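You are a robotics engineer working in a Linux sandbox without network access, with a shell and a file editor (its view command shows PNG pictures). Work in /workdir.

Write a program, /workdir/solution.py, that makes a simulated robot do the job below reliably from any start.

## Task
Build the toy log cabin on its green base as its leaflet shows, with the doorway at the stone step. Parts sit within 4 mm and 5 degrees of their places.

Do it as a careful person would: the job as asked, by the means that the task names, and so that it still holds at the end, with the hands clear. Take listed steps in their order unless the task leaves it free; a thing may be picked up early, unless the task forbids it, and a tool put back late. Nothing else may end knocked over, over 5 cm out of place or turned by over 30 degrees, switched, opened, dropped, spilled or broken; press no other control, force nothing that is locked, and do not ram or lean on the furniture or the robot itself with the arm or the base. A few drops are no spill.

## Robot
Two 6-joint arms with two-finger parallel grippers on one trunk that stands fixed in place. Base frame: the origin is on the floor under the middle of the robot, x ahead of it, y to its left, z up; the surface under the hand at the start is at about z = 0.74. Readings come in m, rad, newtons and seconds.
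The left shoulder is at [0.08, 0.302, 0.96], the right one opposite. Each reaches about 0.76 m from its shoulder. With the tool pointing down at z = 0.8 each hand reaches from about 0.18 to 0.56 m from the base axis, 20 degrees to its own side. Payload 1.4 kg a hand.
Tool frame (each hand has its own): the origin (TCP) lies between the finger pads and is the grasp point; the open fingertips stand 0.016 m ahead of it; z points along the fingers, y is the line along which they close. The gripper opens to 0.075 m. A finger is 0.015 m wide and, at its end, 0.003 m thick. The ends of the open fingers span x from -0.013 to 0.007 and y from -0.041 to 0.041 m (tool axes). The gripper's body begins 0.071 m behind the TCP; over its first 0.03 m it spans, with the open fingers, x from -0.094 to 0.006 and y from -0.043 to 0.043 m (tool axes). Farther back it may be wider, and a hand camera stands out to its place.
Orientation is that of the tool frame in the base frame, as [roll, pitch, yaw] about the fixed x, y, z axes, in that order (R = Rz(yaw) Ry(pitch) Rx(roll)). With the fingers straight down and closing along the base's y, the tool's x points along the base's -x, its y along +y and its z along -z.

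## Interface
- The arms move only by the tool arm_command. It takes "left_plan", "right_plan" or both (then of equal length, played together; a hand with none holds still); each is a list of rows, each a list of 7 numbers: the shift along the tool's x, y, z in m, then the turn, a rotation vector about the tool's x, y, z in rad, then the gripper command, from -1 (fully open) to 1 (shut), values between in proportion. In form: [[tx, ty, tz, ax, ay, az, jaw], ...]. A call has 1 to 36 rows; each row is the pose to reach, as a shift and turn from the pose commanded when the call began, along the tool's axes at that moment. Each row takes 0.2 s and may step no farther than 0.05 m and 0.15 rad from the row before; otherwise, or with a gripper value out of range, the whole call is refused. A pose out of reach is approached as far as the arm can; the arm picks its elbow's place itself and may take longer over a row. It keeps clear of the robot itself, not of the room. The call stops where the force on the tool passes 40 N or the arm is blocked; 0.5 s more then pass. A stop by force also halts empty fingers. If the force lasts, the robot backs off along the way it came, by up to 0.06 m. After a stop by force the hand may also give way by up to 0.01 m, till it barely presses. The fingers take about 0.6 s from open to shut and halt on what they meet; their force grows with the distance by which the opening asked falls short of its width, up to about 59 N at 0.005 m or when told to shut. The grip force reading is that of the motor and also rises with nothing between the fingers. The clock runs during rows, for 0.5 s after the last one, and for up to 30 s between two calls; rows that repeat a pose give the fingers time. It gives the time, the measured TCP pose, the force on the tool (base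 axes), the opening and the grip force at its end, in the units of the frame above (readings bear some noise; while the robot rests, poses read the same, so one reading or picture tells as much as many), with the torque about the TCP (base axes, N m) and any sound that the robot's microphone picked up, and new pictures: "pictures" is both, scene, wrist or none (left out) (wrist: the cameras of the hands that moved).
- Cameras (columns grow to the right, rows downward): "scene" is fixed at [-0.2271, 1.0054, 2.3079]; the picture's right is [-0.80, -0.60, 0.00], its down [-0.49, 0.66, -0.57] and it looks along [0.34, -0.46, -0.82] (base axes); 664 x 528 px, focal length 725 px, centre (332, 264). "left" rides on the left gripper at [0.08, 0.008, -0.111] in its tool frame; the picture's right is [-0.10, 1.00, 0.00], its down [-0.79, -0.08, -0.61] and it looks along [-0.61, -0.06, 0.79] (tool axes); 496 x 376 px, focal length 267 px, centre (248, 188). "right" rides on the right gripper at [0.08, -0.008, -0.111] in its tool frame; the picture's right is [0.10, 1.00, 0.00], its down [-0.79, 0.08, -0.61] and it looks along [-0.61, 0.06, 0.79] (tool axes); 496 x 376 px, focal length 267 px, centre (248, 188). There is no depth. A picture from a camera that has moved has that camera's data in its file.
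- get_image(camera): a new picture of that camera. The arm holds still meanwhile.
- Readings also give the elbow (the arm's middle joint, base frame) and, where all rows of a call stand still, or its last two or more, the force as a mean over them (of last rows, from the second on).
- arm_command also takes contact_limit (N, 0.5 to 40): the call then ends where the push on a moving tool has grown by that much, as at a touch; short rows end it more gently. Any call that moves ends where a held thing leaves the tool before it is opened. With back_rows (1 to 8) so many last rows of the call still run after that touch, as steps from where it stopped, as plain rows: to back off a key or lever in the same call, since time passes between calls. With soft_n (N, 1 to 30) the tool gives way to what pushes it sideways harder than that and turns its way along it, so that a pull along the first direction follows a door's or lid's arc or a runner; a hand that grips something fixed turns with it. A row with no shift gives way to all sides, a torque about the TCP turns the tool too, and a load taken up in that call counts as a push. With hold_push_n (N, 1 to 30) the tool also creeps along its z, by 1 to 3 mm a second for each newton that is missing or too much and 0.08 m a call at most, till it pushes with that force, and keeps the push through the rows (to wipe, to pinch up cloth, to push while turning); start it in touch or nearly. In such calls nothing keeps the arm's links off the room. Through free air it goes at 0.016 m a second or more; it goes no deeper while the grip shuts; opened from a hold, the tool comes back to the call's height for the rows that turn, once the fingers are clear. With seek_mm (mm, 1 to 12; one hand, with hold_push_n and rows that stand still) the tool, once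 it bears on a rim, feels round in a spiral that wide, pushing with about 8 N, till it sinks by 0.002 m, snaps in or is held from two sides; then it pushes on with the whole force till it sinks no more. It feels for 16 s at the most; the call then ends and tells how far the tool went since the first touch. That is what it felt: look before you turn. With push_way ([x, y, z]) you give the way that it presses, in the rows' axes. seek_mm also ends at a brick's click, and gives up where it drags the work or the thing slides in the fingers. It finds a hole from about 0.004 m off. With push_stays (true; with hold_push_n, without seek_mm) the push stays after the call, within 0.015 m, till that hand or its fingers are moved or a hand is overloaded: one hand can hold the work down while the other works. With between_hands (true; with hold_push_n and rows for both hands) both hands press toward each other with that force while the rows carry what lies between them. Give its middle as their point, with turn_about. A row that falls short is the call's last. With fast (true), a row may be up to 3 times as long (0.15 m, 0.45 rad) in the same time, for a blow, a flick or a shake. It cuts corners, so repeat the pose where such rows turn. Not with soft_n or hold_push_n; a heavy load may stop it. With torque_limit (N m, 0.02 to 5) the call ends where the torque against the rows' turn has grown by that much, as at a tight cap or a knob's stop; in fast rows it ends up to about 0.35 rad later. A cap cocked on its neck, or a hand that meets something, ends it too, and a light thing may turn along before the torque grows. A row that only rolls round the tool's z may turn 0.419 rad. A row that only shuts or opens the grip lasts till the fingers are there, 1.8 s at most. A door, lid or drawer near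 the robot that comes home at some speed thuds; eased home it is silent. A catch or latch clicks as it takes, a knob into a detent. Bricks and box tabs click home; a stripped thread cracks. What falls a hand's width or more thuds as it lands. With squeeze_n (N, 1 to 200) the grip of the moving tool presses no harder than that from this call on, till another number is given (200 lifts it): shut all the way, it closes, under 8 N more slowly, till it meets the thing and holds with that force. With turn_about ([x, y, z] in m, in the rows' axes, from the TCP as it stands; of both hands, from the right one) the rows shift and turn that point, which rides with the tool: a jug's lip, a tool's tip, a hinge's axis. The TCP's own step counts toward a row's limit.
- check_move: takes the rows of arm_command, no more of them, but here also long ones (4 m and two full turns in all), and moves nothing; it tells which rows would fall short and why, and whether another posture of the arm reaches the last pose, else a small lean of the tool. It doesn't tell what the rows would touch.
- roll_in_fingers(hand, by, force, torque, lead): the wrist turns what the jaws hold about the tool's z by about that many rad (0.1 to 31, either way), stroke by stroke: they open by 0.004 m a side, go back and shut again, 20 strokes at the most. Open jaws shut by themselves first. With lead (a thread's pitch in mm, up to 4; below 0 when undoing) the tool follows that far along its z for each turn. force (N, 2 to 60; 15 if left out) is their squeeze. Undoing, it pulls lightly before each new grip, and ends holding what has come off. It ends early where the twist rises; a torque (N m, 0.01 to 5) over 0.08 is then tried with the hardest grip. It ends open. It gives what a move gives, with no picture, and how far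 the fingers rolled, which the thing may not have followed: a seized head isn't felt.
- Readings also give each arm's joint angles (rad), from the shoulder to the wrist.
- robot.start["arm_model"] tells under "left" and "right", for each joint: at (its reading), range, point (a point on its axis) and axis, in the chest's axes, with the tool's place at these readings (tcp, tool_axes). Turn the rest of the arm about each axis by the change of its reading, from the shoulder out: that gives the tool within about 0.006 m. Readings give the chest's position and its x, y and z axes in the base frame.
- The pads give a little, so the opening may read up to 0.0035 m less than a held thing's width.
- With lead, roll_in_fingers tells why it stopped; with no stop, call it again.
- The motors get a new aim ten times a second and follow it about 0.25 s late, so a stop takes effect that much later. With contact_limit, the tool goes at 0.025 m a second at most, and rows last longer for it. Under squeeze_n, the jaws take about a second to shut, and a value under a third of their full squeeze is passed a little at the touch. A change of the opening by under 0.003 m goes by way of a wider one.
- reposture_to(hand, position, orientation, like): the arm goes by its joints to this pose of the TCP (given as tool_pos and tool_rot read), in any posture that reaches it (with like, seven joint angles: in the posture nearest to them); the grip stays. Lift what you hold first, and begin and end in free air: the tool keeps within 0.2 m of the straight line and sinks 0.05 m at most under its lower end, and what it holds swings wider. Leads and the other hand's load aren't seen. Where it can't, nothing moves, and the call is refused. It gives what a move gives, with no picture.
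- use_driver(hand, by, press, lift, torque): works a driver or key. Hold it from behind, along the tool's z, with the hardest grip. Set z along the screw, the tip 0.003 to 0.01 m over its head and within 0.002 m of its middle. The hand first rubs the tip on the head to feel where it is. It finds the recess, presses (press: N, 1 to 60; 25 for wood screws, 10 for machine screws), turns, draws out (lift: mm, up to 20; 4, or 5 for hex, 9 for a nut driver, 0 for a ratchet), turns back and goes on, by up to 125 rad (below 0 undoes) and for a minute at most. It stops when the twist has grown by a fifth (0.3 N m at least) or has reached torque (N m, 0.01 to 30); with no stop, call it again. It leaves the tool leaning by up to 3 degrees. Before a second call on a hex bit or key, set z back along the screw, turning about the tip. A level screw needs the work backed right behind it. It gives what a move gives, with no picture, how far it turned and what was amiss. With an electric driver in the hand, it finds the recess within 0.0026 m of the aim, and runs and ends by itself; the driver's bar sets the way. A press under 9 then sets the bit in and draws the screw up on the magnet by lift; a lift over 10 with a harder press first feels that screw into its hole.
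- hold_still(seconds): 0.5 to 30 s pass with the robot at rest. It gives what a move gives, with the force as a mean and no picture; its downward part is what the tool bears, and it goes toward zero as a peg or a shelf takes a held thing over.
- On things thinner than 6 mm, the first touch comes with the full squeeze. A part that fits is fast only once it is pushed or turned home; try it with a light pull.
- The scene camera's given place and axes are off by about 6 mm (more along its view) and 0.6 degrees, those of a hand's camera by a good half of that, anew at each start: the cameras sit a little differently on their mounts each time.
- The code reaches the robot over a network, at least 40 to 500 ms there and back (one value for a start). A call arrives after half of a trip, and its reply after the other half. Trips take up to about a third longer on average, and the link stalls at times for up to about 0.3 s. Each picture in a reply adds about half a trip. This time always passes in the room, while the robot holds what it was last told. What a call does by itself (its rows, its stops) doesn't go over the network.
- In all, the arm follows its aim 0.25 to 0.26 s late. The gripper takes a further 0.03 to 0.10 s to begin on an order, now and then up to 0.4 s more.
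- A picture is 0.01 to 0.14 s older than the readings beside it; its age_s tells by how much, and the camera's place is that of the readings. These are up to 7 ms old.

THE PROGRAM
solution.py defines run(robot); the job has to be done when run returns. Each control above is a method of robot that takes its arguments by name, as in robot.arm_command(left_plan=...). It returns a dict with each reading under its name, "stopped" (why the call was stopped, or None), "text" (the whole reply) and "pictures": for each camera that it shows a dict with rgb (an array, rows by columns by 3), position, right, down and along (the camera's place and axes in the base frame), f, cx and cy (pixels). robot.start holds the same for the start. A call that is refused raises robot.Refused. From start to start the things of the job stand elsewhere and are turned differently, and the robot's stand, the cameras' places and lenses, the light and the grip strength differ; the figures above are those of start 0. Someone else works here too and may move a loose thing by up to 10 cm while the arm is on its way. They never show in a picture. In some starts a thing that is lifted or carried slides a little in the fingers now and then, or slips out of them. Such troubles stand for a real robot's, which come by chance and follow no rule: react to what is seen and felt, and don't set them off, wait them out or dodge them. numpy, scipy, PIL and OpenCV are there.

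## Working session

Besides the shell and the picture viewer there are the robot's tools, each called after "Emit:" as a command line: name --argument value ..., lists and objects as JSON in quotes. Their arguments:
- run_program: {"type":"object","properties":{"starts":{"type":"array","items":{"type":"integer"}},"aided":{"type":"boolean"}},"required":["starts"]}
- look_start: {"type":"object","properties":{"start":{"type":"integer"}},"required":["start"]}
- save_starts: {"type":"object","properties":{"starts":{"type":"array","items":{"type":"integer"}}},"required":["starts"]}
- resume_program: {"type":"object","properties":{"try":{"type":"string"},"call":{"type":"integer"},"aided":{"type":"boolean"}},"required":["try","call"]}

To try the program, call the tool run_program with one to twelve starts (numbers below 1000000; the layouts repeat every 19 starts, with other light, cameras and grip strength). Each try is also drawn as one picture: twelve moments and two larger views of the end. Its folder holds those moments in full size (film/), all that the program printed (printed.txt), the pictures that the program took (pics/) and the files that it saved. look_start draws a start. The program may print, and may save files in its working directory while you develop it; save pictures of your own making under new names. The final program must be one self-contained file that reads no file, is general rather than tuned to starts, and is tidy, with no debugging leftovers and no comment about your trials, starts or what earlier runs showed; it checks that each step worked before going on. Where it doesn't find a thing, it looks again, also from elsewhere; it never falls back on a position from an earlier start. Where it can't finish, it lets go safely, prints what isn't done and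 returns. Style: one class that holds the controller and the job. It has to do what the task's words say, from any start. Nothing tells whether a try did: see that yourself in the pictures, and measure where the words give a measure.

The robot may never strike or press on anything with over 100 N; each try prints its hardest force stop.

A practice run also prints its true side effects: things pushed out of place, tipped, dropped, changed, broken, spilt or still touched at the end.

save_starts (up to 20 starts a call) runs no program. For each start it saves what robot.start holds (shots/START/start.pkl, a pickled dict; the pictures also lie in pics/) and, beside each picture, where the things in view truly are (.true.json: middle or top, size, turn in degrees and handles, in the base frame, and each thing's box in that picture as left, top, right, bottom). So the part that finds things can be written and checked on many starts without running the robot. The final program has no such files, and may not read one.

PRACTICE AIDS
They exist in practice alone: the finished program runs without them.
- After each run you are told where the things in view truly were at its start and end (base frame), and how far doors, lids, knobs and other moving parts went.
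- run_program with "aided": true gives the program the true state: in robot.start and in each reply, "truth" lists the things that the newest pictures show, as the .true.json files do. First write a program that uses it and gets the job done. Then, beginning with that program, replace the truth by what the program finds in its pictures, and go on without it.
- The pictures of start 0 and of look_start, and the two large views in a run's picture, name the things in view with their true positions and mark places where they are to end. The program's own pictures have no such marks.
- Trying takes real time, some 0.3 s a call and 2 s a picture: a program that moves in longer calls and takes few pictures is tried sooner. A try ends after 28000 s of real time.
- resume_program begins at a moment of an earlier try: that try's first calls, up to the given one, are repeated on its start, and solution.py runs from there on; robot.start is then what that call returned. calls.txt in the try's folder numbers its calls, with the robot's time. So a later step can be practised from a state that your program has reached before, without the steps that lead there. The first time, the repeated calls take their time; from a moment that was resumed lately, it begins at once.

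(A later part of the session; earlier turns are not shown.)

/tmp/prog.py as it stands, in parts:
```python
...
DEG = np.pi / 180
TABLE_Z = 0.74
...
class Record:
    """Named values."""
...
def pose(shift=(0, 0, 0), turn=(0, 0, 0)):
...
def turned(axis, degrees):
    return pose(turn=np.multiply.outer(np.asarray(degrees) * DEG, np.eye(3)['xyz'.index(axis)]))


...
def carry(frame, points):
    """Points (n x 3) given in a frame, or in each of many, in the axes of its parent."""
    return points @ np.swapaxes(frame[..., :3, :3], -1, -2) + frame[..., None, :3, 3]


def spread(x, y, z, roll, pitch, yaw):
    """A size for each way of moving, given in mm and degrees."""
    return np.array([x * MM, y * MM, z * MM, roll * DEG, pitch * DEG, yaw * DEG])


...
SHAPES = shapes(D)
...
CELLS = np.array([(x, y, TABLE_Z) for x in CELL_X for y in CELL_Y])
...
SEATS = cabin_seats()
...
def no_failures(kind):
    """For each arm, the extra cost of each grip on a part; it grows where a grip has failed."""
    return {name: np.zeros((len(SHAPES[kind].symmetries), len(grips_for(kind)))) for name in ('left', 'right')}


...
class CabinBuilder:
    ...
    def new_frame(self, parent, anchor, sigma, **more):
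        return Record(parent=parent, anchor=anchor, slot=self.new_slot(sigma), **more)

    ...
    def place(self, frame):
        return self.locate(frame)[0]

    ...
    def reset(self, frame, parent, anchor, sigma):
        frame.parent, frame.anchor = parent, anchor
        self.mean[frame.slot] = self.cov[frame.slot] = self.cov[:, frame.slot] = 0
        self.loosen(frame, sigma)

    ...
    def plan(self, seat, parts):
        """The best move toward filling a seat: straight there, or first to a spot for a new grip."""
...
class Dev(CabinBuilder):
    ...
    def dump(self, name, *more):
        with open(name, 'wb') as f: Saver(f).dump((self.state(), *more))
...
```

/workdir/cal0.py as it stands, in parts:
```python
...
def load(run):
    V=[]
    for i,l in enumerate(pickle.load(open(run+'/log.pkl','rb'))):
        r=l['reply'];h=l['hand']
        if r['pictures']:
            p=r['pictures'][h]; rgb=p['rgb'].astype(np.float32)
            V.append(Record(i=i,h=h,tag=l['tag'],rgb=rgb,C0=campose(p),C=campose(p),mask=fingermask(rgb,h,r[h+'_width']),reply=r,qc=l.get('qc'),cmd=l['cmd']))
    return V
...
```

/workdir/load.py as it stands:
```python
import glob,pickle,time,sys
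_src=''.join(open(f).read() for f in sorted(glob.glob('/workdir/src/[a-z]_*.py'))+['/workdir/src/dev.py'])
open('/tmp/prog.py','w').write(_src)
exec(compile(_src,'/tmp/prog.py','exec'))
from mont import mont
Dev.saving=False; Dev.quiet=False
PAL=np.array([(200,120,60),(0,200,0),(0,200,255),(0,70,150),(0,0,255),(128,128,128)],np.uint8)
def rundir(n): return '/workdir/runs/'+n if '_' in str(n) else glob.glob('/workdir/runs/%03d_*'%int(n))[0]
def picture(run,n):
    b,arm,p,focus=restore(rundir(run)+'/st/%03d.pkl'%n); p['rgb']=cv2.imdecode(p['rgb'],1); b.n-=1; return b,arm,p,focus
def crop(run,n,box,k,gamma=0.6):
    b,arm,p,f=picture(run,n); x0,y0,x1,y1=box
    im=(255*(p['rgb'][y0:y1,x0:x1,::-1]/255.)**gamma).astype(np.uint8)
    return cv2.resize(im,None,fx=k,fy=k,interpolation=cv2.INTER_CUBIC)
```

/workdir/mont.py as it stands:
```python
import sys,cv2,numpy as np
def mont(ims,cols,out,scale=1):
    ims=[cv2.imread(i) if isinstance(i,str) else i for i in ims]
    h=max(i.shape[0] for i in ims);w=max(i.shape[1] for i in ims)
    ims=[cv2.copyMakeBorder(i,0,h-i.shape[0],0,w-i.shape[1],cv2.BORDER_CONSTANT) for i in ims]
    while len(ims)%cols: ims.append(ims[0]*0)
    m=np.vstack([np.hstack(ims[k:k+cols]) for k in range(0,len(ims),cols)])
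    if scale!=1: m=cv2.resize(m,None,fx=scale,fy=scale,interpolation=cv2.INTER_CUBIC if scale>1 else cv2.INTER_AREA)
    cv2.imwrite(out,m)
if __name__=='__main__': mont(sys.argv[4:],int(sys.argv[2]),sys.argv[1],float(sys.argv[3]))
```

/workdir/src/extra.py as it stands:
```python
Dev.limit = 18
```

View /workdir/v/a.png

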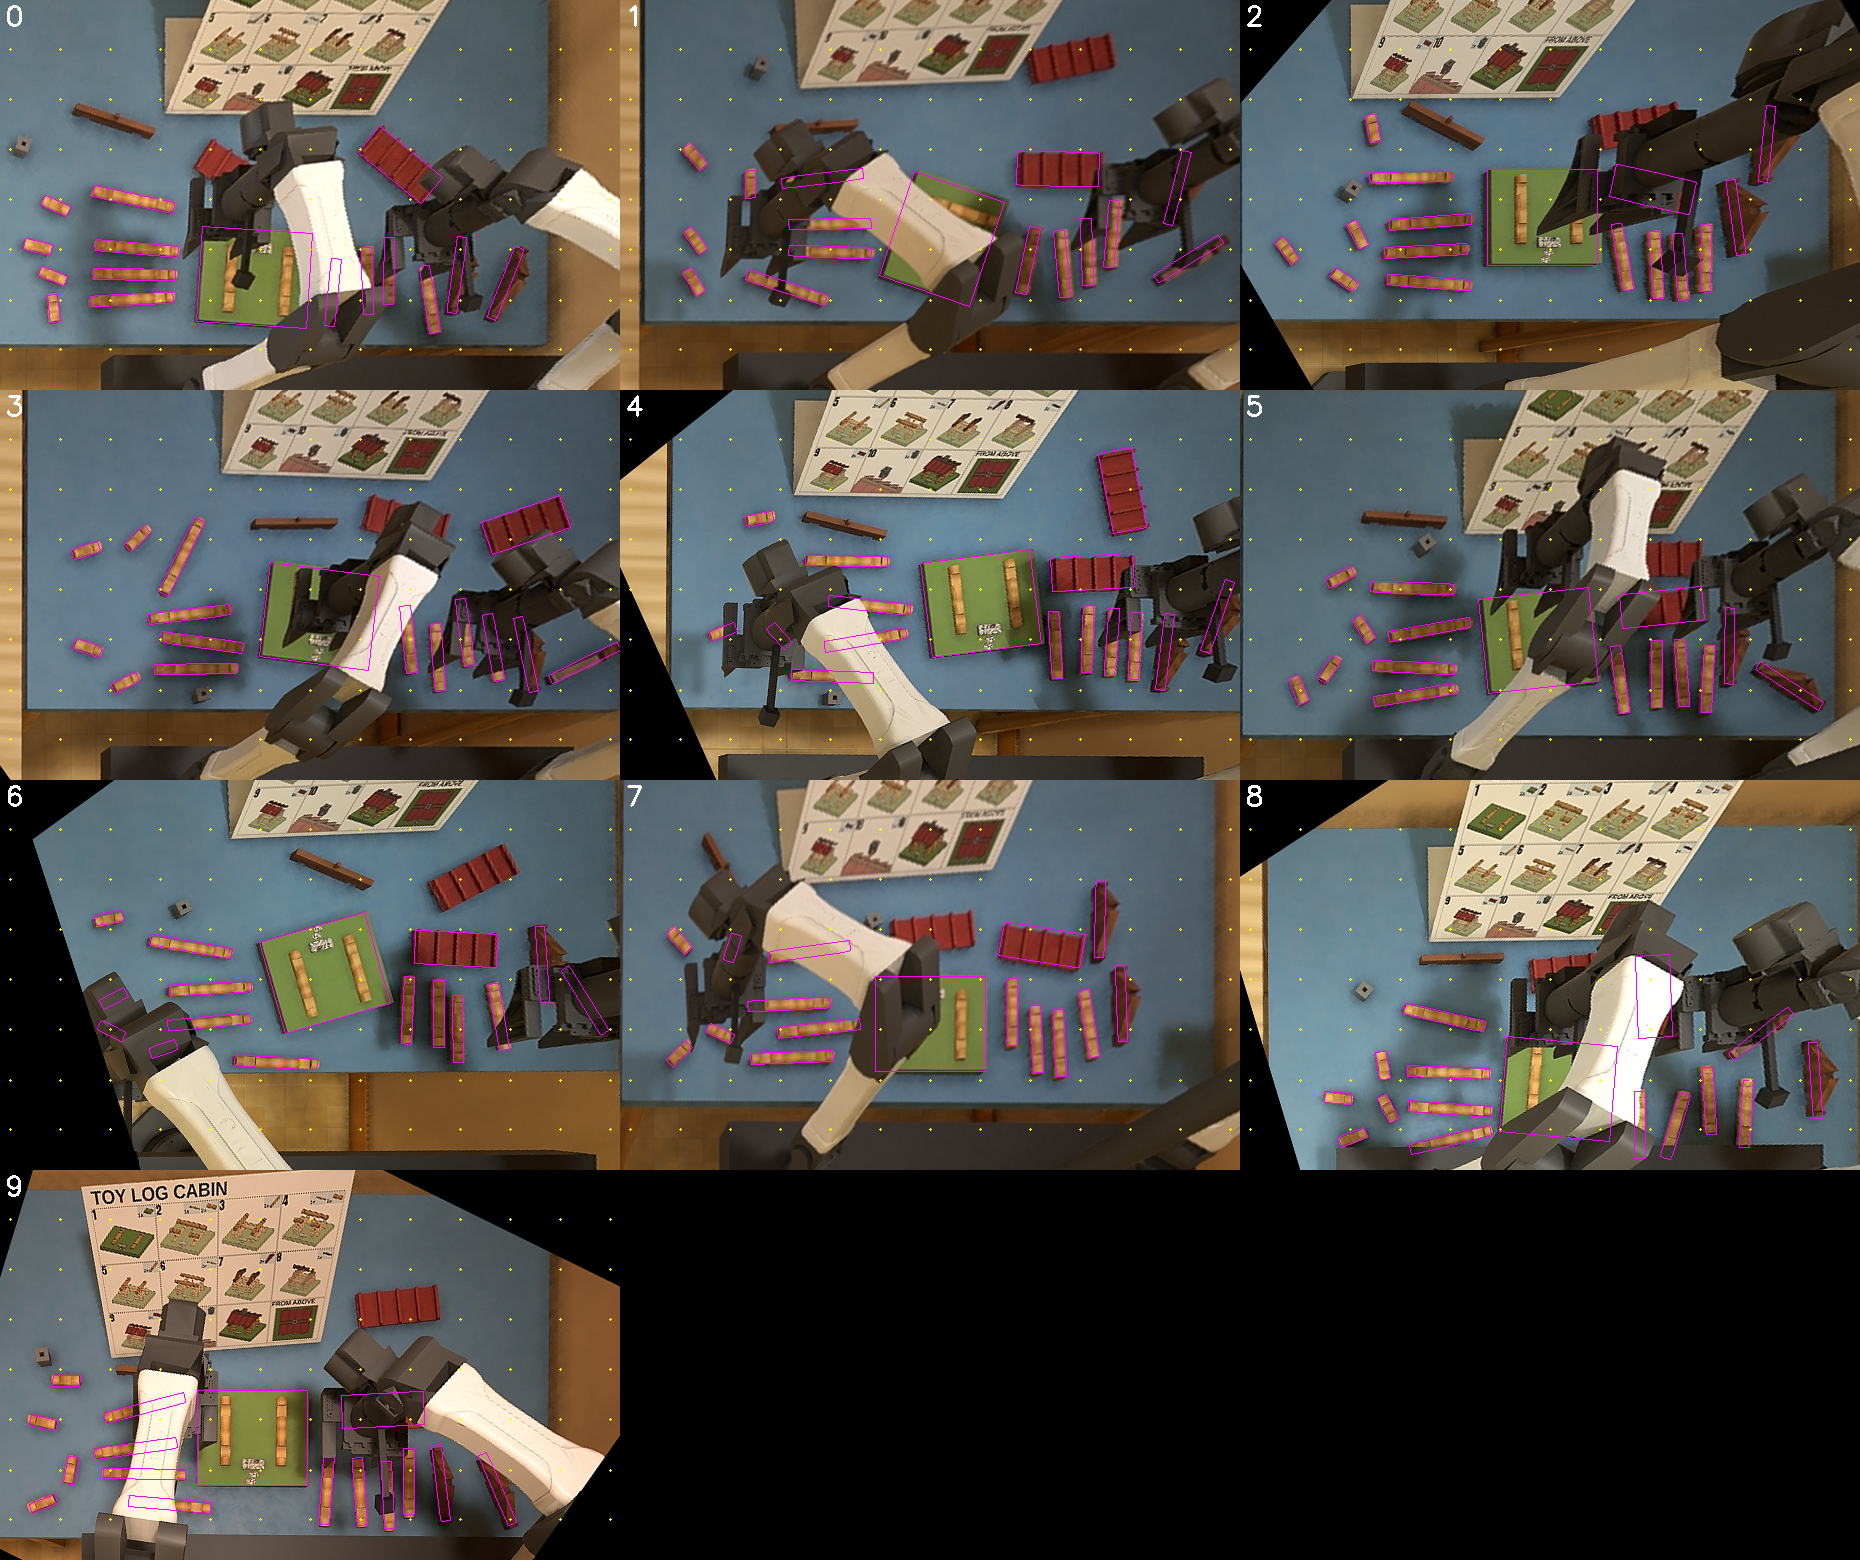

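View /workdir/v/b.png

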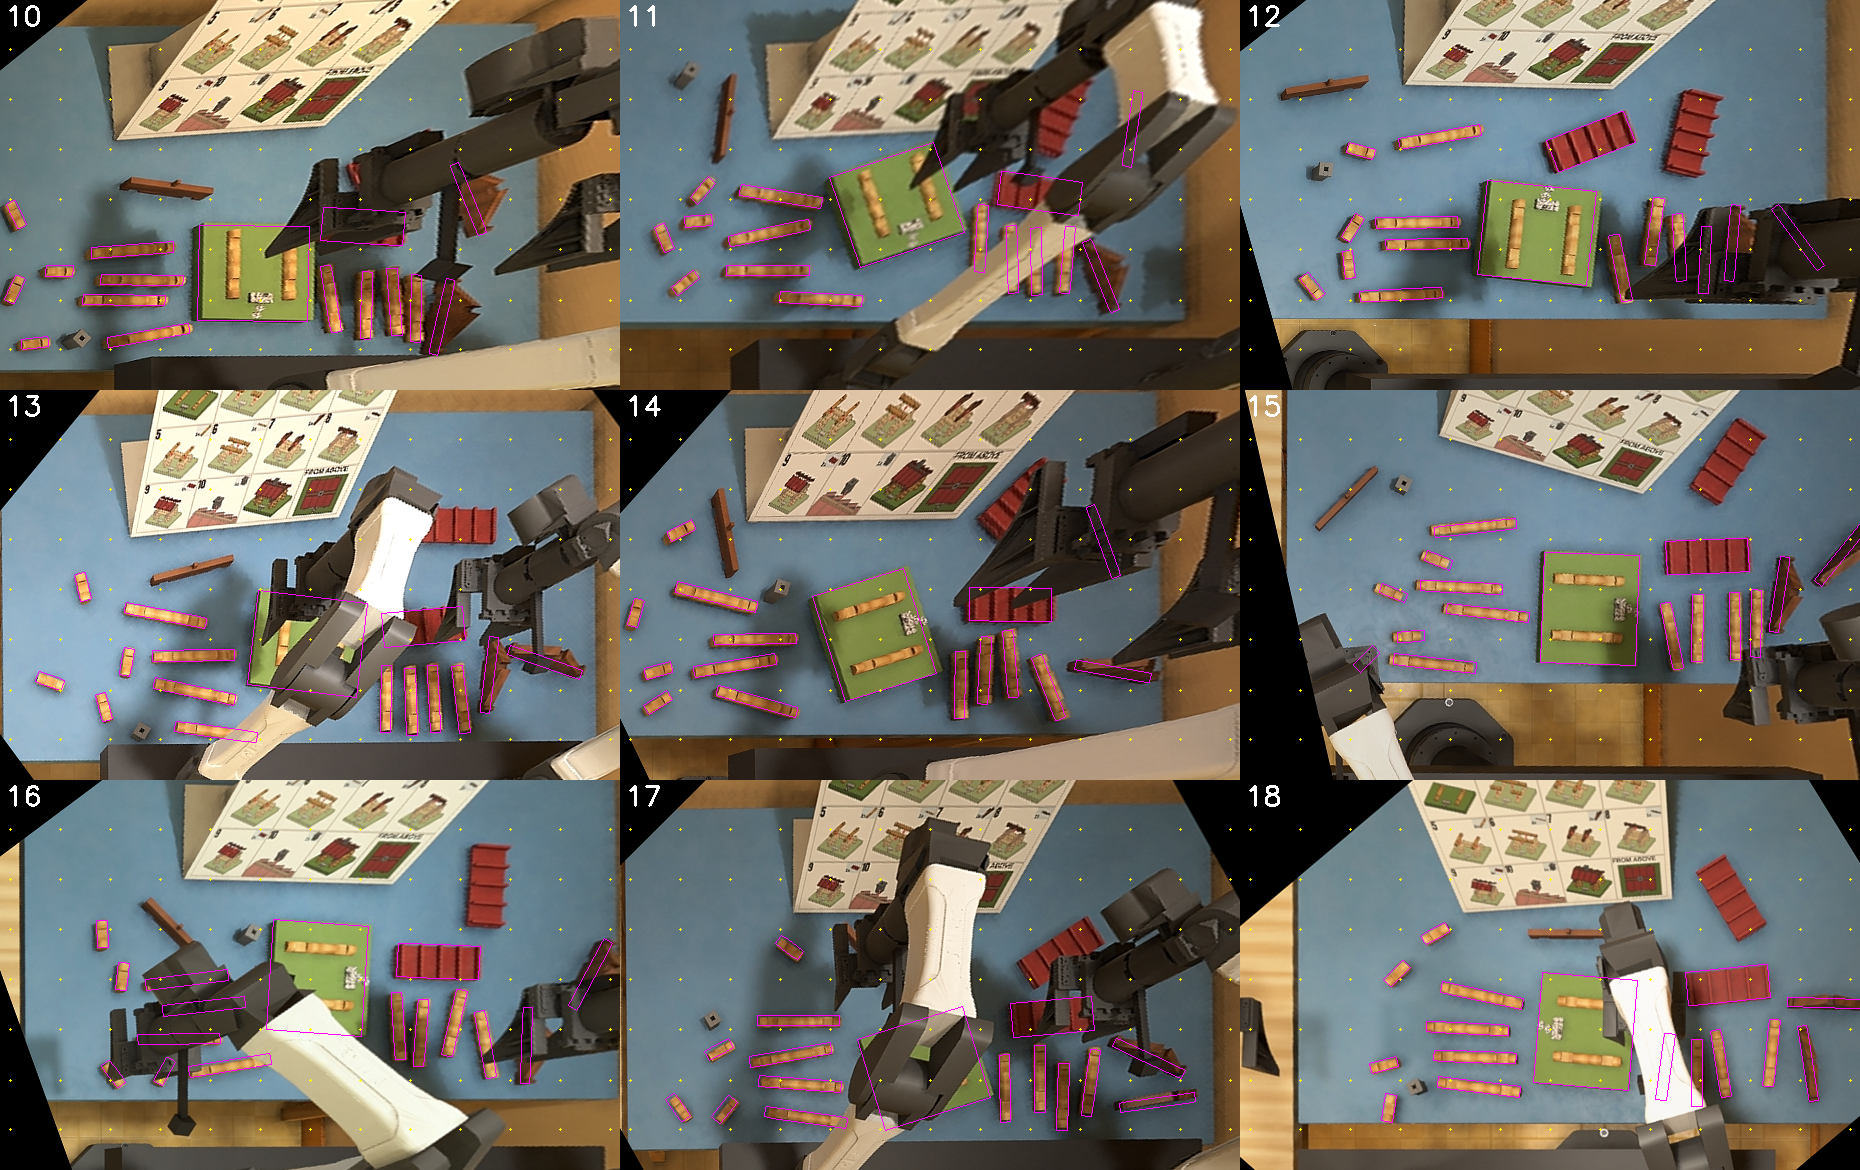

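```bash
cd /workdir && cat > lay1.py <<'EOF'
from load import *
L=pickle.load(open('lay.pkl','rb'))
T='''73,108,155,132 21,148 198,152,272,190 165,113,378,113
772,131,858,124 757,70 1032,65,1113,50 800,88,1012,78
1406,108,1480,144 1349,192 1595,132,1678,118 1352,98,1565,97
251,526,337,522 200,696 365,511,448,524 221,473,433,480
805,517,886,535 831,700 - 795,494,1005,498
1362,519,1447,522 1425,546 1620,560,1700,558 1468,533,1682,533
293,854,371,884 180,910 436,894,512,860 230,838,443,828
706,836,748,908 873,921 890,935,973,930 791,884,1002,870
1420,960,1504,957 1364,992 1532,975,1614,970 1430,941,1643,938
117,1370,200,1368 42,1358 357,1310,440,1303 111,1357,323,1341
122,183,212,191 75,340 350,180,430,165 115,139,325,125
730,75,718,161 683,78 1075,80,1050,155 773,138,985,130
1281,95,1367,81 1322,173 1700,92,1686,174 1405,84,1615,88
152,580,233,562 141,733 413,525,495,526 131,536,342,514
719,490,731,575 776,592 995,525,1048,465 748,521,958,518
1319,526,1375,469 1402,486 1706,494,1751,428 1439,433,1643,493
146,903,203,960 248,936 489,845,487,927 184,878,395,884
838,932,920,935 711,1022 1025,972,1095,932 794,913,1003,912
1529,933,1612,934 1415,1088 1712,865,1752,932 1464,912,1671,897'''.split('\n')
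out={}
for i,l in enumerate(T):
    things=list(L[i])
    for k,s in zip(('ridge beam','chimney','roof panel','leaflet'),l.split()):
        if s=='-': things.append(('short log',pose((.3,.38,.7495)))); continue
        p=np.array(s.split(','),float).reshape(-1,2)%[620,390]; xy=np.c_[.9-.002*p[:,1],.62-.002*p[:,0]]
        yaw=np.arctan2(*(xy[0]-xy[-1])[::-1])/DEG if len(xy)>1 else 20
        things.append((k,pose((*xy.mean(0),TABLE_Z-SHAPES[k].low[2]))@turned('z',yaw-90*(k=='leaflet'))))
    out[i]=things
pickle.dump(out,open('layouts.pkl','wb'))
EOF
python3 lay1.py; cat > pl0.py <<'EOF'
from load import *
import multiprocessing as mp
LAY=pickle.load(open('layouts.pkl','rb'))
SIDES={0:(-.47,.66),2:(-.6,.6),3:(-.62,.58),4:(-.62,.55),5:(-.55,.62),7:(-.56,.6),8:(-.62,.57),9:(-.47,.62),10:(-.46,.62),11:(-.52,.62),12:(-.55,.6),13:(-.57,.62),14:(-.53,.62),15:(-.62,.5),16:(-.62,.58),17:(-.56,.58),18:(-.62,.5)}
def world(i):
    b=Dev(Record(start=pickle.load(open('shots/%d/start.pkl'%i,'rb')))); b.quiet=True; b.lines=[]
    for k,T in LAY[i]:
        if k=='leaflet': b.fixtures[1]=(SHAPES[k],T)
        elif k=='base': b.base=b.new_frame(None,T,spread(1,1,1,1,1,1),kind=k,solid=SHAPES[k],support=1)
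        else: b.parts.append(b.new_frame(None,T,spread(1,1,1,1,1,1),kind=k,solid=SHAPES[k],seat=None,failures=no_failures(k),support=1))
    b.sides=np.array(SIDES.get(i,(-.62,.6)))
    front=min(carry(T,SHAPES[k].corners)[:,0].min() for k,T in LAY[i])-.02
    b.table[:]=np.where((CELLS[:,0]>front)&(CELLS[:,1]>b.sides[0])&(CELLS[:,1]<b.sides[1]),1,-1)
    return b
def test(i):
    b=world(i); out=[]; t=time.process_time()
    for n,seat in enumerate(SEATS):
        for _ in range(3):
            parts=[p for p in b.parts if p.kind==seat.kind and p.parent is None]
            m=b.plan(seat,parts)
            if m is None or m.cost>4 or m.place is not None: out.append('   %d %s'%(n,b.lines[-1][11:]))
            if m is None: m=Record(part=parts[0],place=None,turn=np.eye(4))
            if m.place is None: break
            b.reset(m.part,None,m.place@m.turn,spread(1,1,1,1,1,1))
        m.part.seat,m.part.due=seat,seat.place@m.turn; b.reset(m.part,b.base,m.part.due,spread(1,1,1,1,1,1))
    return '\n'.join(['layout %d %.0fs'%(i,time.process_time()-t)]+out)
if __name__=='__main__':
    with mp.Pool(2) as p:
        for r in p.imap(test,[int(a) for a in sys.argv[1:]] or range(19)): print(r,flush=True)
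EOF
timeout 570 python3 pl0.py
```

```text
layout 0 43s
layout 1 49s
   16 roof panel left inf [0.785, -0.285] (0, 0, 90, -30, 0) direct
   17 chimney left inf [0.76, 0.346] (0, 0, 0, -30, 0) direct
layout 2 42s
   15 roof panel right 7.0 [0.521, -0.206] (0, 0, 90, 10, 0) [0.39, -0.2]
layout 3 42s
   14 ridge beam left inf [0.632, 0.032] (-14, 0, 0, -30, 0) direct
layout 4 45s
   7 short log left 4.2 [0.642, 0.341] (0, 0, 90, 50, 0) direct
   13 gable left inf [0.447, -0.575] (-14, 0, 0, -30, 0) direct
   14 ridge beam left 4.6 [0.628, 0.169] (0, 0, 90, 50, 0) direct
   16 roof panel right 6.6 [0.699, -0.385] (-20, 0, 0, 40, 0) [0.39, 0.16]
layout 5 41s
layout 6 63s
   1 short log left 4.6 [0.398, 0.397] (20, 0, 0, 40, 8) direct
   6 short log left 4.8 [0.463, 0.392] (20, 0, 0, 40, 8) direct
   13 gable right 4.0 [0.459, -0.55] (-14, 0, 0, -10, 0) [0.35, -0.0]
   14 ridge beam left inf [0.722, -0.044] (-14, 0, 0, -30, 0) direct
   16 roof panel right 46.2 [0.706, -0.328] (0, 0, 90, 50, 0) [0.43, 0.16]
   16 roof panel left 42.3 [0.43, 0.16] (0, 0, 90, 10, 0) [0.51, 0.16]
   16 roof panel left 42.3 [0.51, 0.16] (0, 0, 90, 10, 0) [0.51, 0.16]
layout 7 44s
   16 roof panel left 12.0 [0.595, -0.003] (-55, 0, 0, 40, 0) [0.51, 0.36]
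layout 8 54s
   7 short log left inf [0.185, 0.395] (0, 0, 90, -30, 0) direct
   11 long log left inf [0.18, 0.199] (-12, 0, 0, -30, 0) direct
layout 9 55s
   12 gable right 3.1 [0.274, -0.262] (-14, 0, 0, 0, 0) [0.27, -0.08]
   16 roof panel right 3.8 [0.627, -0.177] (0, 0, 90, 30, 0) [0.47, -0.08]
layout 10 44s
   6 short log left 5.1 [0.321, 0.59] (20, 0, 0, 0, 16) direct
   7 short log left 7.4 [0.471, 0.587] (-20, 0, 0, 30, 16) direct
layout 11 49s
   15 roof panel right 6.3 [0.513, -0.22] (0, 0, 90, 0, 0) [0.47, -0.2]
   16 roof panel right 5.8 [0.665, -0.265] (-20, 0, 0, 30, 0) [0.39, -0.24]
   17 chimney left inf [0.744, 0.494] (0, 0, 0, -30, 0) direct
layout 12 43s
   13 gable right 4.9 [0.425, -0.496] (-14, 0, 0, -30, 0) [0.31, -0.2]
   14 ridge beam left inf [0.724, 0.452] (-14, 0, 0, -30, 0) direct
   16 roof panel right 7.6 [0.634, -0.286] (-20, 0, 0, 20, 0) [0.39, -0.2]
layout 13 36s
layout 14 48s
   7 short log left 7.4 [0.454, 0.588] (20, 0, 0, -10, 16) [0.31, 0.36]
layout 15 44s
   2 short log left 4.0 [0.407, 0.278] (0, 0, 90, 50, 0) direct
   13 gable right 4.3 [0.572, -0.584] (-32, 0, 0, 50, 0) direct
   14 ridge beam left 4.6 [0.685, 0.406] (0, 0, 90, 50, 0) direct
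   16 roof panel right 10.3 [0.758, -0.357] (-55, 0, 0, 50, 0) [0.43, -0.36]
layout 16 56s
   15 roof panel right 4.7 [0.537, -0.257] (0, -15, 90, 30, 0) [0.39, 0.2]
   16 roof panel right 6.5 [0.688, -0.356] (-20, 0, 0, 30, 0) [0.47, -0.24]
layout 17 49s
layout 18 49s
```

```bash
cd /workdir; ls; wc -l src/*; cat build.sh
```

```text
P_new.pkl
__pycache__
a1.py
a2.py
a3.py
a4.py
a5.py
a6.py
a7.py
a8.py
b9.pkl
build.sh
c3.pkl
c5.pkl
c9.pkl
cal0.py
cal1.py
cal2.py
cal3.py
cal4.py
cal5.py
col0.py
col1.py
col2.py
cols.npy
e1.py
e2.py
e3.py
e4.py
err0.py
err1.py
exp_lib.py
f.pkl
kin.py
lay.pkl
lay0.py
lay1.py
layouts.pkl
load.py
m1.py
mont.py
pics
pl0.py
ref0.py
ref1.py
ref2.py
ref3.py
runs
scams.pkl
shots
solution.py
src
start0
t0.py
t1.py
t2.py
t3.py
t4.py
tm.py
top0.py
v
vis0.py
z1.py
  227 src/a_geometry.py
  280 src/b_vision.py
  111 src/c_arms.py
  130 src/d_job.py
   93 src/dev.py
  151 src/e_class.py
    1 src/extra.py
  160 src/f_look.py
  179 src/g_move.py
   74 src/h_survey.py
   81 src/i_plan.py
  138 src/j_work.py
   19 src/z_run.py
 1644 total
#!/bin/bash
# build.sh dev [resume-state] | final
cd /workdir
if [ "$1" = final ]; then cat src/[a-z]_*.py | grep -v '# DEV$' > solution.py
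else (cat src/[a-z]_*.py src/dev.py; echo "RESUME = '$2'"; cat src/extra.py 2>/dev/null) > solution.py; fi
python3 -m py_compile solution.py && wc -l solution.py
```

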